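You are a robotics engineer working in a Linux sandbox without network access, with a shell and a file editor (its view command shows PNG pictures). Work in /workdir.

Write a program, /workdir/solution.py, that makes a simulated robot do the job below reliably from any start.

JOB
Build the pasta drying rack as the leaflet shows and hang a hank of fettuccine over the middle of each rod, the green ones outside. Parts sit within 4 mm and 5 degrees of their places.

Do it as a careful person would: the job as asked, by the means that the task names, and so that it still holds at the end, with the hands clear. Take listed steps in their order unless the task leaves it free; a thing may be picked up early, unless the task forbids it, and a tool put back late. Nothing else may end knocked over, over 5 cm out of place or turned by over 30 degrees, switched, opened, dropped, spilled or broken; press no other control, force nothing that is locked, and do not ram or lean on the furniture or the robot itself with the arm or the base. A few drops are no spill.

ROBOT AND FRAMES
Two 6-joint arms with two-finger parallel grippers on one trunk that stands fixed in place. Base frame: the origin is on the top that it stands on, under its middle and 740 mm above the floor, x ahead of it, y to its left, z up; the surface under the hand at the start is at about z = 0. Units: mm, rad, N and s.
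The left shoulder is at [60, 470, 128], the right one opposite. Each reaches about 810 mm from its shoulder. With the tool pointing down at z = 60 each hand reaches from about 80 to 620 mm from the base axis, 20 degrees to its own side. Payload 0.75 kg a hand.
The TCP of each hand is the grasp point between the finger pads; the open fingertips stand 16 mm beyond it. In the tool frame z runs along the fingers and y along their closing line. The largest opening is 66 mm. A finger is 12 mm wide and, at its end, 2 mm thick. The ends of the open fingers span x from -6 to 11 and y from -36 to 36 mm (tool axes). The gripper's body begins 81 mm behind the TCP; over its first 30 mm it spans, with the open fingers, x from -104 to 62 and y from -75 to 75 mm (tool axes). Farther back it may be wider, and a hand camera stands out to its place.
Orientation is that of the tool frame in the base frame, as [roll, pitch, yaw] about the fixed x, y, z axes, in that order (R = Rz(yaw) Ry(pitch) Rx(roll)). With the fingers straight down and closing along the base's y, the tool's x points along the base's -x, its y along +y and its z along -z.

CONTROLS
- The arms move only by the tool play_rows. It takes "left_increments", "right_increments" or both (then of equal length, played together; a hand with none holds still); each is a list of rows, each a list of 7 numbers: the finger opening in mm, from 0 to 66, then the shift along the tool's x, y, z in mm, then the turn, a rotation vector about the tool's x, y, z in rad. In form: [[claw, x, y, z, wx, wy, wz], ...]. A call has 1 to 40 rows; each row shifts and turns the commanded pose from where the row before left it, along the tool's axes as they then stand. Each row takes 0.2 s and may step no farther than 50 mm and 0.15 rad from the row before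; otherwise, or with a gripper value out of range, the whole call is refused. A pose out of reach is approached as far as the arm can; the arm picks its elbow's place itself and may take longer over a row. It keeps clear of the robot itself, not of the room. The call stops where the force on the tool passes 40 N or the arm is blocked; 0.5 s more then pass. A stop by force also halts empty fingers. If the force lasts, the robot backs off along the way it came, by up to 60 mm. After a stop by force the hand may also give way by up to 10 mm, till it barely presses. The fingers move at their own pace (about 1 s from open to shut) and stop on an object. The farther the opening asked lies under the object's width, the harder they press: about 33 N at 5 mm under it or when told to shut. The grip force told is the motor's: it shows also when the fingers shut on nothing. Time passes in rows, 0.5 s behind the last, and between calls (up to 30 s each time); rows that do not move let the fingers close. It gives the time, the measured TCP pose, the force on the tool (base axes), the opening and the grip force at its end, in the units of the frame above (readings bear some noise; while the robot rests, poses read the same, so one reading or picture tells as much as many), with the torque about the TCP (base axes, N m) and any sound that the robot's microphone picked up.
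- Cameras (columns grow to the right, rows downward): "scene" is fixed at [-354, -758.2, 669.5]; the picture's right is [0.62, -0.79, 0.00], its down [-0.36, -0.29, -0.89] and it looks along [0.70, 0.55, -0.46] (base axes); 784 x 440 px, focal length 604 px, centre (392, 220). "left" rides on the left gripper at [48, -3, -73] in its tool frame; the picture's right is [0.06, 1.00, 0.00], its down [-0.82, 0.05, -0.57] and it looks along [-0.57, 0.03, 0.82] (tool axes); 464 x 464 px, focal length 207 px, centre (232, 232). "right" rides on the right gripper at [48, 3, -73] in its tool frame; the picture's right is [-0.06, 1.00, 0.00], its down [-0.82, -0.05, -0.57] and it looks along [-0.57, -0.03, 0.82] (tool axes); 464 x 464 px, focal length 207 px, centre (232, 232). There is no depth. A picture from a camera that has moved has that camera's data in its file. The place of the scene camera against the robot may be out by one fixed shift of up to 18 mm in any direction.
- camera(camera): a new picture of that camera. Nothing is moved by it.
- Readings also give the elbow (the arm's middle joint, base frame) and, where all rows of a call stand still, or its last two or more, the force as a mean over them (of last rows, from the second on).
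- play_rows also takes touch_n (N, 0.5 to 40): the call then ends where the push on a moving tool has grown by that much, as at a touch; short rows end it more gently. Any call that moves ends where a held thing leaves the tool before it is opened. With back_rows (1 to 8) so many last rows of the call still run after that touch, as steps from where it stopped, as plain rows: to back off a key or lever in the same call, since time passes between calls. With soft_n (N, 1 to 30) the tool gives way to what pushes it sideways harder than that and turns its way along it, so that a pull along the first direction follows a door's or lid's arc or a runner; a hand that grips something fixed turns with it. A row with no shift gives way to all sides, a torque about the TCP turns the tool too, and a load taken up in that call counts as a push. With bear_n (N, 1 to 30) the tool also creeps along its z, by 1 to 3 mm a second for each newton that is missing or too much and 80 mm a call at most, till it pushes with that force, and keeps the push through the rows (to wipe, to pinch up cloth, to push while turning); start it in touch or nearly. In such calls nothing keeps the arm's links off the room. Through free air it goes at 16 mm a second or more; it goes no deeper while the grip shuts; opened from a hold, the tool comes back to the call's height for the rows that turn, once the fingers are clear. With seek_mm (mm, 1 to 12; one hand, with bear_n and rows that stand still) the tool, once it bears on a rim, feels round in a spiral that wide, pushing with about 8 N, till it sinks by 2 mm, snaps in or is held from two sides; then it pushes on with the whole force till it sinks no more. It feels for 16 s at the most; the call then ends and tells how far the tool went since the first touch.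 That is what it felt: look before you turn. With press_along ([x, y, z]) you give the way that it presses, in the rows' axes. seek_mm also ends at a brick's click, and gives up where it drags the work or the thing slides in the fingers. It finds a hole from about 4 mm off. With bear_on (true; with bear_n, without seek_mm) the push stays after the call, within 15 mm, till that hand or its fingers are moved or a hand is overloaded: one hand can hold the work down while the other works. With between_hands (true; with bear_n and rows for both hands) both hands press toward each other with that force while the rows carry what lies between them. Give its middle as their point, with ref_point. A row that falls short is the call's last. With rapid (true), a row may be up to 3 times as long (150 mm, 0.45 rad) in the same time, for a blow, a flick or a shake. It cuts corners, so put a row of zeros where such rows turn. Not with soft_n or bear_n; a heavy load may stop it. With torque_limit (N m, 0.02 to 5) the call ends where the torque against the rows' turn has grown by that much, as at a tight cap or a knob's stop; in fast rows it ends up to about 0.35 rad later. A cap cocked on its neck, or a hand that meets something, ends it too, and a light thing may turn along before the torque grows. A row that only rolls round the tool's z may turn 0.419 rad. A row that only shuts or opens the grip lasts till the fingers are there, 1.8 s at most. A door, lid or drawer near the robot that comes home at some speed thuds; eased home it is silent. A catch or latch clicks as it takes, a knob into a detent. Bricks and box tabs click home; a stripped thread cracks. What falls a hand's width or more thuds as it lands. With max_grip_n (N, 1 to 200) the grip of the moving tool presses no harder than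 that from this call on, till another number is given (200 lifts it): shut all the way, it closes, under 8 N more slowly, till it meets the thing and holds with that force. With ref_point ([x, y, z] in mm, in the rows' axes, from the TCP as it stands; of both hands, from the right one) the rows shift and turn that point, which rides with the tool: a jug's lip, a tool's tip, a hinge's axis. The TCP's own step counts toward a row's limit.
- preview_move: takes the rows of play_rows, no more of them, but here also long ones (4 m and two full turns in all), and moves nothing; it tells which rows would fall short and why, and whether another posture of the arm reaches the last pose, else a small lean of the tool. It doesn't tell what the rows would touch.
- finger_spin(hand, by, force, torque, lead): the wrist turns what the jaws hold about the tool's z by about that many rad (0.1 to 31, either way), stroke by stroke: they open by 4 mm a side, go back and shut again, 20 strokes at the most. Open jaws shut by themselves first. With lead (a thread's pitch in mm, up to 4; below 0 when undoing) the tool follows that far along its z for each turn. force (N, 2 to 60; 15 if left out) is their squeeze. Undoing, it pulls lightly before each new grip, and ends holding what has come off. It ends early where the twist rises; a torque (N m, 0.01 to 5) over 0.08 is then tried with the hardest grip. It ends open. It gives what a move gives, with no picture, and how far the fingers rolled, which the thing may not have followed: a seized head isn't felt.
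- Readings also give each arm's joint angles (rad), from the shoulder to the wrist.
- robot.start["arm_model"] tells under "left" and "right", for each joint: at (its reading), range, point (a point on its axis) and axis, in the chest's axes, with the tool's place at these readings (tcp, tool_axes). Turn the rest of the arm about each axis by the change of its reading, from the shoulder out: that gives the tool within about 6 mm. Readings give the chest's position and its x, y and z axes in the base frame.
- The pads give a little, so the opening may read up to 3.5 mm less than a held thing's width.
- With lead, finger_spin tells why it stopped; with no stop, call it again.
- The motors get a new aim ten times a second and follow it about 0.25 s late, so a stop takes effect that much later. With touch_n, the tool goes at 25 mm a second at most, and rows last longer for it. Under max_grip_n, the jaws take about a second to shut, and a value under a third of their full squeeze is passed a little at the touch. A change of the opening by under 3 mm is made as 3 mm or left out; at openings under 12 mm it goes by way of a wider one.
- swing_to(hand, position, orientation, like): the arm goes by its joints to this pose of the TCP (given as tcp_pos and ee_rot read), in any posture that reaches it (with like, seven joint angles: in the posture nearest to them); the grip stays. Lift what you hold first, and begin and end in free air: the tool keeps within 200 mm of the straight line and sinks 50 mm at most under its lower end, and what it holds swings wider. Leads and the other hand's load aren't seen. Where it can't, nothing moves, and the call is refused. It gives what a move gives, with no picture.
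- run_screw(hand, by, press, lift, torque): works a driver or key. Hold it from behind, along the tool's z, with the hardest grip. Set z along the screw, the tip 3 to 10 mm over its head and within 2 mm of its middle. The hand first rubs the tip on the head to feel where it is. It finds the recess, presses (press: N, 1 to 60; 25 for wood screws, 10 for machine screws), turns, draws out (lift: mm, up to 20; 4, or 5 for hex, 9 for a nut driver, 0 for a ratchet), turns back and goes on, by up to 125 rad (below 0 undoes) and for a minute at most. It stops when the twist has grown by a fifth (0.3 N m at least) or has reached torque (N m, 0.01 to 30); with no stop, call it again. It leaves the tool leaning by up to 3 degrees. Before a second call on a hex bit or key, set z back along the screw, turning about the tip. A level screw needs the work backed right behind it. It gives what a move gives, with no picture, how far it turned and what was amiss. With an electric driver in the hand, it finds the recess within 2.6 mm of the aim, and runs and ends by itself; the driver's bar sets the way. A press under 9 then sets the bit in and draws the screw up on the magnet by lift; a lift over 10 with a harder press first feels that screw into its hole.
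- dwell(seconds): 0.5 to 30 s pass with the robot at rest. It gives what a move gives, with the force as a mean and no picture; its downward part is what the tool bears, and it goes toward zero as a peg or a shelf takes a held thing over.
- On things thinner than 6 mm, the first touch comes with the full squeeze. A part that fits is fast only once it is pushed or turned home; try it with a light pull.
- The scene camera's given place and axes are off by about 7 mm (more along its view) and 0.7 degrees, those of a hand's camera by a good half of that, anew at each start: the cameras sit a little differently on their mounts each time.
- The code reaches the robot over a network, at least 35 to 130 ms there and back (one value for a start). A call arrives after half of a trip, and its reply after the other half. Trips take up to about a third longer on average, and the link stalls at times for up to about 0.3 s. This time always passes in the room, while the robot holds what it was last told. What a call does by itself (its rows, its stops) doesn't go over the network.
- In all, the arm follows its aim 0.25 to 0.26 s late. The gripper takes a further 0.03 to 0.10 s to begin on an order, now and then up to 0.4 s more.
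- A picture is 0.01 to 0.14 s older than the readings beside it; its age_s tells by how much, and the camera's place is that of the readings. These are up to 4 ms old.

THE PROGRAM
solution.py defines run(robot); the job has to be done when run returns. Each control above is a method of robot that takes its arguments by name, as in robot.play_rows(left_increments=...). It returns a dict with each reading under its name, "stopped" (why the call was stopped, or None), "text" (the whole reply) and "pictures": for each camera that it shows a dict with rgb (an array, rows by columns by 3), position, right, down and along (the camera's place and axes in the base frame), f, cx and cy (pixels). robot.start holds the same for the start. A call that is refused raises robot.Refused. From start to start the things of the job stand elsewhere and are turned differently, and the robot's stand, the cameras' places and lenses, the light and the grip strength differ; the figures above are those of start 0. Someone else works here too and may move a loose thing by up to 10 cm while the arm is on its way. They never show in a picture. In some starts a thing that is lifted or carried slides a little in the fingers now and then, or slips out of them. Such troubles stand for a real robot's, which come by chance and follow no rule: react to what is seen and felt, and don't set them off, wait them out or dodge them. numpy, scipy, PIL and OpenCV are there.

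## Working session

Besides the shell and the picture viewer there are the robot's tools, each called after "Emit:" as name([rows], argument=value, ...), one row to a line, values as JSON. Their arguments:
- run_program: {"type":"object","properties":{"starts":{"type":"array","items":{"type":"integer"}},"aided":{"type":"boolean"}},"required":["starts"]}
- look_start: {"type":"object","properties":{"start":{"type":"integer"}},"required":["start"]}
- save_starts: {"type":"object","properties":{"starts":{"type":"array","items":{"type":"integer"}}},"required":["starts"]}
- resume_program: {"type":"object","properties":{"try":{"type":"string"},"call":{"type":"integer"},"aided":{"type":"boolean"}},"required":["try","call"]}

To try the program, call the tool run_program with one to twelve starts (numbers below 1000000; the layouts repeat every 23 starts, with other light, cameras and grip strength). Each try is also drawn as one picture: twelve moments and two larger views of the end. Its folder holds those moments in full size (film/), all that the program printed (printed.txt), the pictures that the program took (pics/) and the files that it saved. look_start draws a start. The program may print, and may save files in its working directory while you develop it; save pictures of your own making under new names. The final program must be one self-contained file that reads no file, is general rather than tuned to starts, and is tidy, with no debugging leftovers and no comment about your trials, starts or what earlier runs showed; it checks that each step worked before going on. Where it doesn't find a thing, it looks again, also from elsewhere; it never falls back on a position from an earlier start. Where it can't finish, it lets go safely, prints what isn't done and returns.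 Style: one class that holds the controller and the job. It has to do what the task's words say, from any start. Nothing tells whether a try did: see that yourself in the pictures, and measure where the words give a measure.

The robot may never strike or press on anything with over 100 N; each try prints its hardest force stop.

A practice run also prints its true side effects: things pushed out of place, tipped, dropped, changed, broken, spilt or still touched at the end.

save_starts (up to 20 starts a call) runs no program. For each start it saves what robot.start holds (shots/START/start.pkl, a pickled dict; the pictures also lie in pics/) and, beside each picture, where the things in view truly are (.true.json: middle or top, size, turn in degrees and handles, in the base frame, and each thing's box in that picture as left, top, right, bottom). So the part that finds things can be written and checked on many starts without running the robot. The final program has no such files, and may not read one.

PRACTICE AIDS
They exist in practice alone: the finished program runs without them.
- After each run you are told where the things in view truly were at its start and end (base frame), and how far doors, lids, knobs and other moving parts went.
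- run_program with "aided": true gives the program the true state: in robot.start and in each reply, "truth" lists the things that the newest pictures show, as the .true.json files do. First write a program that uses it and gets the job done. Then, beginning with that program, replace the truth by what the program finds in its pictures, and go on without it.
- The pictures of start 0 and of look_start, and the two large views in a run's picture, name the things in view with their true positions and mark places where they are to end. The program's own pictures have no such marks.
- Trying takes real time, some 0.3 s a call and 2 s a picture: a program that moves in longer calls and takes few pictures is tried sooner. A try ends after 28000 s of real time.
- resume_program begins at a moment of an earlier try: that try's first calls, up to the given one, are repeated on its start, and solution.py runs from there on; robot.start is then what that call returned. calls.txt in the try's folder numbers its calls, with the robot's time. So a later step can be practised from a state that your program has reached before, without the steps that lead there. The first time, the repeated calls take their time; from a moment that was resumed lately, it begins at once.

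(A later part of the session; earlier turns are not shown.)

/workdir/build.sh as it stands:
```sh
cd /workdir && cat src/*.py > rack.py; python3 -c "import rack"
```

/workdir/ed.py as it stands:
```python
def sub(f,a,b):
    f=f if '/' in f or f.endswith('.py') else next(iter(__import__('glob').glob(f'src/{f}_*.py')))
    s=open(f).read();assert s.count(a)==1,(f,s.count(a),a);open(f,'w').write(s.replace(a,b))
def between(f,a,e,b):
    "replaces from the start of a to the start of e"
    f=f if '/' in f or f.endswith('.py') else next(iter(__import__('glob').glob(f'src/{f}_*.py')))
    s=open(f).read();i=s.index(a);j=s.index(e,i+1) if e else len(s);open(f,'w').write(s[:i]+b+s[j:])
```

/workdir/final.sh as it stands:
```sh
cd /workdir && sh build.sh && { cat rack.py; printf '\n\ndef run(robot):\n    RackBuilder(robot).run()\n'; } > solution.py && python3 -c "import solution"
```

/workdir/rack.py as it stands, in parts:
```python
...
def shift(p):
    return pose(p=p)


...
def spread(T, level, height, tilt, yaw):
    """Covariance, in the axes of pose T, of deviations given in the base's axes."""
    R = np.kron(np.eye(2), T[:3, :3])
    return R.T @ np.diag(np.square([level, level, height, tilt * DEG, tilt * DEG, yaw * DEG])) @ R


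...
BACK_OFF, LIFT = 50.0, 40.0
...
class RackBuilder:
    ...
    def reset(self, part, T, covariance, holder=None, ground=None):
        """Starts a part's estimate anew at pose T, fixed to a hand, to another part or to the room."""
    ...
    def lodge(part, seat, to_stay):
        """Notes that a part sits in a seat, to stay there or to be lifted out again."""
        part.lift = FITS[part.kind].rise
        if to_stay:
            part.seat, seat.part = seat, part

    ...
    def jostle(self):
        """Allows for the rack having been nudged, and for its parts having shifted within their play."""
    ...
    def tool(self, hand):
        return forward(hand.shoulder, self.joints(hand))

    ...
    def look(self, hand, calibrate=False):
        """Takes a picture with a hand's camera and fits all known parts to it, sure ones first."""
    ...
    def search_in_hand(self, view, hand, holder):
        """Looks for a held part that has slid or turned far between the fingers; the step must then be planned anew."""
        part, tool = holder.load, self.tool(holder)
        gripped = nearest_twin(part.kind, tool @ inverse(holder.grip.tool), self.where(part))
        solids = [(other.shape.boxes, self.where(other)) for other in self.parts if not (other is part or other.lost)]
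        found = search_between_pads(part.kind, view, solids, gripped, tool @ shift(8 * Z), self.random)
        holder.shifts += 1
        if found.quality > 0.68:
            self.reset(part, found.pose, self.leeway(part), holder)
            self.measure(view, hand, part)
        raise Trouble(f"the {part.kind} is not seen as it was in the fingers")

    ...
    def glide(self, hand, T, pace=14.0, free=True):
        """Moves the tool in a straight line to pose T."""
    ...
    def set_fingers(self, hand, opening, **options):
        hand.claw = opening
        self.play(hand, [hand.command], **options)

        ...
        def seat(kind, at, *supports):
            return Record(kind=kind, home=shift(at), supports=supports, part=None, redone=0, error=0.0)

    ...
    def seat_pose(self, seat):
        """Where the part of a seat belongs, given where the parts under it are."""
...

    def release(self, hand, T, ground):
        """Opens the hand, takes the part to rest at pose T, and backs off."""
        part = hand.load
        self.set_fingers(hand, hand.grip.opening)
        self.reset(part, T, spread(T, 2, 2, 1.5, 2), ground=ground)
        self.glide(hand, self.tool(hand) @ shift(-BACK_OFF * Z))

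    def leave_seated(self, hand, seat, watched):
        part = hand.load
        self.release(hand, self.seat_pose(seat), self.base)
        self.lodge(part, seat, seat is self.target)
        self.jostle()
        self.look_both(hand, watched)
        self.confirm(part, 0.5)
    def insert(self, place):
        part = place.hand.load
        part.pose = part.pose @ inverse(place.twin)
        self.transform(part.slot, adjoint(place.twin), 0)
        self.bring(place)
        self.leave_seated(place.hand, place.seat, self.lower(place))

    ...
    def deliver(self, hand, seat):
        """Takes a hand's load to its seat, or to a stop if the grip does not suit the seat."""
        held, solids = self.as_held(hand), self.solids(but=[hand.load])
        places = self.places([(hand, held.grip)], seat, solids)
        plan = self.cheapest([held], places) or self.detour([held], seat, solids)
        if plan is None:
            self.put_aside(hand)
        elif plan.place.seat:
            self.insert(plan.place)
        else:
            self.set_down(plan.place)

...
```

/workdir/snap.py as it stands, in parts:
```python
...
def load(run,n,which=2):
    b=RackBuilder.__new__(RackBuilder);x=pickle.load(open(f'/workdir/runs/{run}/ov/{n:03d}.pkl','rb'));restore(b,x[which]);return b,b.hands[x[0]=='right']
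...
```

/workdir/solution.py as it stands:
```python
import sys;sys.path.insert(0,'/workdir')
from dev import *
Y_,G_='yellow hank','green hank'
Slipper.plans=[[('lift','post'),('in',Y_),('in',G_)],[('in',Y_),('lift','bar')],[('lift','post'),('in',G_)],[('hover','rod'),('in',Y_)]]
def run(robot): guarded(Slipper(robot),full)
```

```bash
cd /workdir && ls runs | tail -8; cat runs/050_start339/printed.txt | tail -30; grep -n "" runs/050_start339/log.txt | awk -F: '{print}' | grep -n -E "^[0-9]+:\[?(51[5-9]|52[0-9]|53[0-9]|54[0-5])\b" | cut -c1-220 | head -80; cat dev.py | head -120
```

```text
049_start433
050_start315
050_start339
050_start434
050_start435
050_start436
050_start437
R040_start317
648 Trouble: a rod is not to be seen
651 find rod
658 Trouble: the right camera cannot get a view
661 find rod
668 Trouble: the right camera cannot get a view
671 find rod
678 Trouble: the right camera cannot get a view
683 Trouble: the rod is not where it was
686 find rod
693 Trouble: a rod is not to be seen
696 find rod
703 Trouble: the right camera cannot get a view
706 find rod
713 Trouble: the right camera cannot get a view
716 find rod
723 Trouble: the right camera cannot get a view
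728 Trouble: the rod is not where it was
731 find rod
738 Trouble: a rod is not to be seen
741 find rod
748 Trouble: the right camera cannot get a view
751 find rod
758 Trouble: the right camera cannot get a view
761 find rod
768 Trouble: the right camera cannot get a view
773 Trouble: the rod is not where it was
775 find rod
782 Trouble: a rod is not to be seen
785 setdown green hank
Not done: a rod is no longer seen in its place; a green hank is not placed; a green hank is not quite in its place.
411:411:516   look l ro87/47 ro98/30 ba93/39 gr80/70 ye77/38 ye95/21
412:412:522   look l le99/54 ro88/39 ro94/18 ba97/29 gr*92/51 ye86/37
413:413:522 held 21.6 [-1.1  1.1 -1.3  2.9  2.  -0.1]
414:414:524   look r ro93/57 ro82/90 ba78/74 ba81/45 po98/12 gr*94/30 ye92/48
415:415:525   at [-0.5  0.6  5.1] miss [-0.5  0.6 -0.4] F [-5.  8. -3.]
416:416:526   look l le93/46 ro86/39 ro99/16 ba98/30 gr*89/54 ye83/42
417:417:527   look r ro91/55 ro83/89 ba79/74 ba81/43 po100/12 gr*95/29 ye95/42
418:418:528   at [-0.3  0.7  4.9] miss [-0.1 -0.6 -0.1] F [-6.  8. -2.]
419:419:529   at [ 0.  -0.4 -0.5] miss [ 0.  -0.4 -2. ] F [ 12. -19.   5.]
420:420:530   look l le95/47 ro90/43 ro97/15 ba98/32 gr*90/51 ye90/41
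421:421:531   look r ro92/54 ro87/90 ba80/72 ba88/36 po100/12 gr*94/26 ye92/41
422:422:532 TROUBLE the left arm cannot reach its aim
423:423:534 PICK green hank l w22 l44 c1.0+2.0 at [415.  -5. 142.] t 861.5 cpu 171
424:424:536   look l ro87/59 ro94/31 ba93/27 ba87/137 gr96/30 ye97/43 ye87/40
425:425:538   look l ro97/43 ro100/21 ba86/26 ba78/63 gr100/31 ye91/55 ye100/13
426:426:542   look l ro90/15 ro93/14 ba82/56 gr*76/75 ye89/56 ye100/16
427:427:542 held 20.7 [ 1.2 -0.2 -0.5 -0.8 -1.  -0.4]
428:428:542 INSERT l w22 l45 c1.0+2.7 at [414.  -5. 142.] swing [0. 0.]
429:429:544   look l ro42/16 ro62/13 ba78/98 po61/21 gr*95/73 ye58/18
"development harness: logging, truth, overlays"
import sys,pickle,time,copy,os
sys.path.insert(0,'/workdir')
from rack import *
import rack
np.set_printoptions(precision=2,suppress=True,linewidth=200)
KIND={'drying rack base':'base','rack post':'post','notched arm':'bar','drying rod':'rod','egg fettuccine hank':'yellow hank','spinach fettuccine hank':'green hank','pasta tray':'pasta tray','rod tray':'rod tray'}
class Tap:
    def __init__(s,robot): s.r=robot;s.start=robot.start;s.n=0;s.log=[];s.last=robot.start;s.Refused=robot.Refused;s.t=0
    def __getattr__(s,name):
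        f=getattr(s.r,name)
        def call(**k):
            r=f(**k);s.n+=1;s.last=r;s.t=r.get('time',s.t)
            s.log.append((s.n,name,k,{a:b for a,b in r.items() if a not in('pictures',)}))
            if r.get('stopped') or 'sound' in r['text'] or 'thud' in r['text']: print('  !!',s.n,name,r.get('stopped'),[l for l in r['text'].split('\n') if 'sound' in l or 'thud' in l])
            return r
        return call
def overlay(b,view,hand,rgb,z=2):
    im=cv2.resize((255*(rgb/255.)**.8).astype(np.uint8),None,fx=z,fy=z,interpolation=cv2.INTER_CUBIC)
    for part,fit in view.fits:
        if fit is None: continue
        M=inverse(view.eye.pose)@b.where(part);U=(project(view,apply(M,fit.points))+.5)*z-.5
        for u,a in zip(U,fit.agree): cv2.circle(im,(int(round(u[0]*16)),int(round(u[1]*16))),14,(0,255,255) if a>.5 else (255,0,0),-1,cv2.LINE_AA,4)
        cv2.putText(im,'%.2f'%fit.quality,tuple(U.mean(0).astype(int).tolist()),0,.5,(255,255,255),1)
    return im
def snapshot(b):
    memo={id(m):k for k,m in MODELS.items()};memo[id(b.robot)]=0
    return copy.deepcopy({k:v for k,v in vars(b).items() if k not in('robot','snaps','verbose','logf','survey','todo')},memo)
def restore(b,s):
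    s.setdefault("patience",30)
    for p in s["parts"]: vars(p).setdefault("checked",False);vars(p).setdefault("origin",np.eye(4))
    for h in s["hands"]:
        vars(h).setdefault("shifts",0)
        if h.grip: vars(h.grip).setdefault("makeshift",False)
    vars(b).update(copy.deepcopy(s))
    for p in b.parts: p.shape=MODELS[p.kind]
def describe(s):
    U=s.pose@s.grip.tool
    return f"{s.hand.name[0]} w{s.grip.width}{'M'*s.grip.makeshift} l{np.degrees(np.arccos(-U[2,2])):.0f}{'f' if U[2,0]>.01 else ''} c{s.cost:.1f}+{s.crowding:.1f} at {s.pose[:3,3].round()}"
def ypr(T): return '(%.0f,%.0f,%.0f y%.0f t%.0f)'%(*T[:3,3],np.degrees(np.arctan2(T[1,0],T[0,0])),np.degrees(tilt_of(T)))
class Dev(RackBuilder):
    def __init__(s,robot): s.logf=open('log.txt','w',1);super().__init__(Tap(robot))
    def say(s,*a): print(s.robot.n,*a,file=s.logf)
    def look(s,hand,*a,**k):
        snap=snapshot(s);v=super().look(hand,*a,**k);n=s.robot.n
        os.makedirs('ov',exist_ok=True);cv2.imwrite(f'ov/{n:03d}.jpg',overlay(s,v,hand,s.robot.last['pictures'][hand.name]['rgb'])[...,::-1],[1,88])
        pickle.dump((hand.name,snap,snapshot(s)),open(f'ov/{n:03d}.pkl','wb'))
        s.say(f'  look {hand.name[0]}',' '.join(f"{p.kind[:2]}{'*' if p.holder else ''}{int(f.quality*100)}/{f.count}" for p,f in v.fits if f and f.count>=12))
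        s.note_truth();return v
    def note_truth(s):
        seen=s.robot.__dict__.setdefault('seen',[])
        for t in s.robot.last.get('truth',[]):
            c=np.array(t['centre'],float)
            if not any(n==t['name'] and norm(c-d)<(1.3 if n in('leaflet','pasta tray','rod tray') else 2.5) for n,d in seen):
                if not any(h.load and KIND.get(t['name'])==h.load.kind and norm(s.where(h.load)[:3,3]-c)<9 for h in s.hands) and s.steps:
                    s.say('     truth',t['name'],t['centre'],t.get('yaw'),t.get('tilt'))
                seen.append((t['name'],c))
    def judge(s):
        T={}
        for c in('scene','left','right'):
            for t in s.robot.camera(camera=c).get('truth',[]): T[t['name'],tuple(t['centre'])]=t
        base=[t for t in T.values() if t['name']=='drying rack base']
        if not base: return
        B=pose(rot_z(base[0]['yaw']*DEG),base[0]['centre']);out=[]
        homes={'post':[(95,0,89)],'bar':[(95,0,170)],'rod':[(0,30,177),(0,80,177)],'yellow hank':[(0,30,131)],'green hank':[(0,80,131)]}
        for t in sorted(T.values(),key=lambda t:t['name']):
            k=KIND.get(t['name'])
            if k in homes:
                p=np.abs(apply(inverse(B),np.array(t['centre'],float)));a=(t['yaw']-base[0]['yaw']+45)%90-45
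                out.append('%s%.0f/%d/%d'%(k[:2],min(norm(p-h) for h in homes[k]),abs(a),t['tilt']*(k!='rod')))
        print('JUDGE',*out);s.say('JUDGE',*out)
    def carry(s,hand,T,*a,**k):
        m=super().carry(hand,T,*a,**k);D=inverse(s.seat_pose(s.target))@s.where(hand.load);tips=FITS[hand.load.kind].tips
        s.say('  at',*(apply(D,tips)-tips).round(1),'miss',m.mean(0).round(1),'F',np.round(s.robot.last[hand.name+'_ft_force']));return m
    def adjust(s,seat): s.say('ADJUST',(twist_between(s.seat_pose(seat),s.where(seat.part))*[1,1,1,57,57,57]).round(1));print(s.robot.n,'adjust',seat.kind);super().adjust(seat)
    def pick(s,st):
        s.say('PICK',st.part.kind,describe(st),'t',s.robot.t,'cpu %.0f'%time.process_time());super().pick(st)
        s.say('held',st.hand.width,(twist_between(inverse(st.grip.tool),st.part.pose)*[1,1,1,57,57,57]).round(1))
    def insert(s,st): s.say('INSERT' if st.seat is s.target else 'STAGE-IN-SEAT',describe(st),'swing',(st.swing/DEG).round());super().insert(st)
    def leave_seated(s,h,seat,w):
        part=h.load;super().leave_seated(h,seat,w)
        s.say('END',(twist_between(s.seat_pose(seat),s.where(part))*[1,1,1,57,57,57]).round(1),ypr(s.where(part)))
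    def set_down(s,st): s.say('SETDOWN',describe(st),ypr(st.pose));print(s.robot.n,'setdown',st.hand.load.kind);super().set_down(st)
    def find(s,p): s.say('FIND',p.kind,ypr(s.where(p)));print(s.robot.n,'find',p.kind);super().find(p);s.say('found',ypr(s.where(p)))
    def inspect(s,h,seats):
        r=super().inspect(h,seats)
        s.say('INSPECT',*[(twist_between(s.seat_pose(t),s.where(t.part))*[1,1,1,57,57,57]).round(1) if t.part else 'redo' for t in seats])
        if any(t.part is None for t in seats): print(s.robot.n,'redo')
        return r
    def recognise(s,p,views,reach,*a):
        r=super().recognise(p,views,reach,*a);f=LAST[0];s.say('  recognise',p.kind,reach,r,'%.2f/%.2f'%(f.merit,getattr(f,'quality',0)),ypr(f.pose));return r
    def survey(s,*a):
        super().survey(*a)
        s.say('SURVEY',*[p.kind[:2]+ypr(s.where(p))+'L'*p.lost for p in s.parts])
    def attempt(s,action,*a):
        def f(*a):
            try: return action(*a)
            except Trouble as e: s.say('TROUBLE',e);print(s.robot.n,end=' ');raise
        return super().attempt(f,*a)
    def save(s): pickle.dump((s.robot.log,{}),open('dev.pkl','wb'));s.say('DONE t',s.robot.t,'cpu %.0f'%time.process_time())
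    @classmethod
    def resume(c,robot,run,call):
        s=c.__new__(c);s.robot=Tap(robot);s.robot.n=call;s.logf=open('log.txt','w',1)
        restore(s,pickle.load(open(f'/workdir/runs/{run}/ov/{call:03d}.pkl','rb'))[2]);s.survey=lambda *a:None
        return s
LAST=[None]
def _keep(f):
    def g(*a,**k): LAST[0]=f(*a,**k);return LAST[0]
    return g
rack.search_rack=_keep(rack.search_rack);rack.search=_keep(rack.search);rack.search_leaflet=_keep(rack.search_leaflet)
_st=rack.search_tray
def _st2(*a):
    f=_st(*a);print('  tray',f.kind,'%.2f %.2f'%(f.merit,f.kit),ypr(f.pose),file=open('log2.txt','a'));return f
rack.search_tray=_st2
def guarded(b,job):
    import traceback
    try: job(b)
    except Exception: traceback.print_exc(file=sys.stdout)
    b.save()
def full(b): b.run();b.judge()
```

```bash
cd /workdir && cat > /tmp/e.py <<'EOF'
import sys
sys.path.insert(0,'/workdir')
from ed import sub
sub('g','''    def release(self, hand, T, ground):
        """Opens the hand, takes the part to rest at pose T, and backs off."""
        part = hand.load
        self.set_fingers(hand, hand.grip.opening)
        self.reset(part, T, spread(T, 2, 2, 1.5, 2), ground=ground)
        self.glide(hand, self.tool(hand) @ shift(-BACK_OFF * Z))

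    def leave_seated(self, hand, seat, watched):
        part = hand.load
        self.release(hand, self.seat_pose(seat), self.base)
        self.lodge(part, seat, seat is self.target)
        self.jostle()
''','''    def release(self, hand, T, ground, seat=None):
        """Opens the hand, takes the part to rest at pose T, perhaps in a seat, and backs off."""
        part = hand.load
        self.set_fingers(hand, hand.grip.opening)
        self.reset(part, T, spread(T, 2, 2, 1.5, 2), ground=ground)
        if seat:
            self.lodge(part, seat, seat is self.target)
        self.glide(hand, self.tool(hand) @ shift(-BACK_OFF * Z))

    def leave_seated(self, hand, seat, watched):
        part = hand.load
        self.release(hand, self.seat_pose(seat), self.base, seat)
        self.jostle()
''')
sub('d','''        holder.shifts += 1
        if found.quality > 0.68:
''','''        holder.shifts += 1
        part.doubts += 1
        if found.quality > 0.68:
''')
sub('g','''        """Takes a hand's load to its seat, or to a stop if the grip does not suit the seat."""
        held, solids''','''        """Takes a hand's load to its seat, or to a stop if the grip does not suit the seat.
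        A load whose pose in the fingers is in doubt is looked at again first."""
        if hand.load.doubts:
            self.look(hand)
        held, solids''')
EOF
python3 /tmp/e.py && sh final.sh && diff <(cat src_050/*.py) rack.py; awk 'length>120' solution.py; wc -l solution.py; python3 -m pyflakes solution.py 2>/dev/null | head
```

```text
1328a1329
>         part.doubts += 1
2134,2135c2135,2136
<     def release(self, hand, T, ground):
<         """Opens the hand, takes the part to rest at pose T, and backs off."""
---
>     def release(self, hand, T, ground, seat=None):
>         """Opens the hand, takes the part to rest at pose T, perhaps in a seat, and backs off."""
2138a2140,2141
>         if seat:
>             self.lodge(part, seat, seat is self.target)
2143,2144c2146
<         self.release(hand, self.seat_pose(seat), self.base)
<         self.lodge(part, seat, seat is self.target)
---
>         self.release(hand, self.seat_pose(seat), self.base, seat)
2184c2186,2189
<         """Takes a hand's load to its seat, or to a stop if the grip does not suit the seat."""
---
>         """Takes a hand's load to its seat, or to a stop if the grip does not suit the seat.
>         A load whose pose in the fingers is in doubt is looked at again first."""
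>         if hand.load.doubts:
>             self.look(hand)
2360 solution.py
```

```bash
cd /workdir && grep -c "not seen as it was" runs/0{3[6-9],4[0-9],50}_start*/printed.txt 2>/dev/null | grep -v ":0"; ls -d runs/0{3[6-9],4[0-9],50}_start* | wc -l; for r in 050_start315 050_start437; do echo == $r; grep -n -B3 -A8 "not seen as it was" runs/$r/log.txt | cut -c1-170 | head -50; done
```

```text
runs/044_start315/printed.txt:1
runs/044_start339/printed.txt:1
runs/047_start415/printed.txt:1
runs/050_start315/printed.txt:2
runs/050_start437/printed.txt:2
109
== 050_start315
38-45 held 21.1 [ 0.4 -0.4  5.6  0.6  0.5 -0.2]
39-45 FAULT ('lift', 'post')
40-47 INSERT r w22 l75 c0.1+0.0 at [ 420. -145.  101.] swing [0. 0.]
41:49 TROUBLE the post is not seen as it was in the fingers
42-52 INSERT r w22 l75 c0.1+0.0 at [ 420. -145.  101.] swing [0. 0.]
43:54 TROUBLE the post is not seen as it was in the fingers
44-57 INSERT r w22 l22 c0.1+0.0 at [ 420. -145.  101.] swing [0. 0.]
45-59   look r ba76/95 po*90/117
46-61   look l ba78/54 le90/62 pa78/22 ba83/72 ba87/48 po*94/114 gr91/12 gr89/21 ye86/21
47-62   at [-1.7 -0.8 30.5] miss [ 0.9  1.8 -1.3] F [11.  7.  0.]
48-63   look r ba54/135 po*88/117
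49-64   look l ba75/50 le94/63 pa80/23 ba91/62 ba90/46 po*92/105 gr88/12 gr87/13 ye84/21
50-65   at [ 0.3 -3.3 23.1] miss [ 3.1 -0.5 -3.7] F [7. 3. 1.]
51-66   at [-2.7 -1.9 27.8] miss [-0.4  0.4  1.8] F [-8. -5. -3.]
== 050_start437
39-45 held 21.1 [ 0.8 -0.2  0.1  0.7 -0.9  0.4]
40-45 FAULT ('lift', 'post')
41-47 INSERT r w22 l61 c0.1+0.0 at [450. -96. 101.] swing [0. 0.]
42:49 TROUBLE the post is not seen as it was in the fingers
43-52 INSERT r w22 l61 c0.1+0.0 at [450. -96. 101.] swing [0. 0.]
44:54 TROUBLE the post is not seen as it was in the fingers
45-57 INSERT r w22 l16 c0.1+0.0 at [450. -96. 101.] swing [0. 0.]
46-59   look r ba32/81 ro36/31 ro53/22 ro66/28 ro46/25 ro45/20 po*83/112
47-59 TROUBLE the base is not where it was
48-62 FIND base (359,-70,12 y-16 t0)
49-66   look l ba94/50 po*97/23 ro19/22
50-68   look l ro34/12 ba95/75 ro39/18
51-70   look l ro18/27 ba90/51 ba92/32 ro24/35
52-70   recognise base 130 True 1.34/0.94 (334,-140,12 y-23 t0)
```

```bash
cd /workdir && cat > /tmp/e.py <<'EOF'
import sys
sys.path.insert(0,'/workdir')
from ed import sub
sub('d','''        holder.shifts += 1
        part.doubts += 1
''','''        holder.shifts += 1
''')
sub('g','''        A load whose pose in the fingers is in doubt is looked at again first."""
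        if hand.load.doubts:
''','''        A load that has just shifted in the fingers is looked at again first."""
        if hand.shifts == 1:
''')
EOF
python3 /tmp/e.py && sh final.sh && diff <(cat src_050/*.py) rack.py; awk 'length>120' solution.py; cp -r src src_051; cp solution.py solution_051.py; tail -5 solution.py; cat jd.py
```

```text
2134,2135c2134,2135
<     def release(self, hand, T, ground):
<         """Opens the hand, takes the part to rest at pose T, and backs off."""
---
>     def release(self, hand, T, ground, seat=None):
>         """Opens the hand, takes the part to rest at pose T, perhaps in a seat, and backs off."""
2138a2139,2140
>         if seat:
>             self.lodge(part, seat, seat is self.target)
2143,2144c2145
<         self.release(hand, self.seat_pose(seat), self.base)
<         self.lodge(part, seat, seat is self.target)
---
>         self.release(hand, self.seat_pose(seat), self.base, seat)
2184c2185,2188
<         """Takes a hand's load to its seat, or to a stop if the grip does not suit the seat."""
---
>         """Takes a hand's load to its seat, or to a stop if the grip does not suit the seat.
>         A load that has just shifted in the fingers is looked at again first."""
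>         if hand.shifts == 1:
>             self.look(hand)
        self.report()


def run(robot):
    RackBuilder(robot).run()
"lines: start bx by yaw | posts | bars | rods | yellow | green  (x y pairs)"
import sys,numpy as np
H=[[(95,0)],[(95,0)],[(0,30),(0,80)],[(0,30)],[(0,80)]]
for l in sys.stdin:
    if not l.strip(): continue
    g=[np.array(p.split(),float) for p in l.split('|')];s,bx,by,a=g[0];a=np.radians(a);R=np.array([[np.cos(a),np.sin(a)],[-np.sin(a),np.cos(a)]])
    P=[(p.reshape(-1,2)-[bx,by])@R.T for p in g[1:]]
    E=[[min(np.linalg.norm(np.abs(q)-h) for h in hs) for q in p] for p,hs in zip(P,H)]
    onrod=[np.linalg.norm(P[2]-q,axis=1).min() for q in np.vstack(P[3:])]
    print(int(s),*[n+' '+' '.join('%.1f'%e for e in es)+' |' for n,es in zip(('post','bar','rod','yellow','green','hank-rod'),E+[onrod])],'max %.1f'%max(sum(E,onrod)))
```

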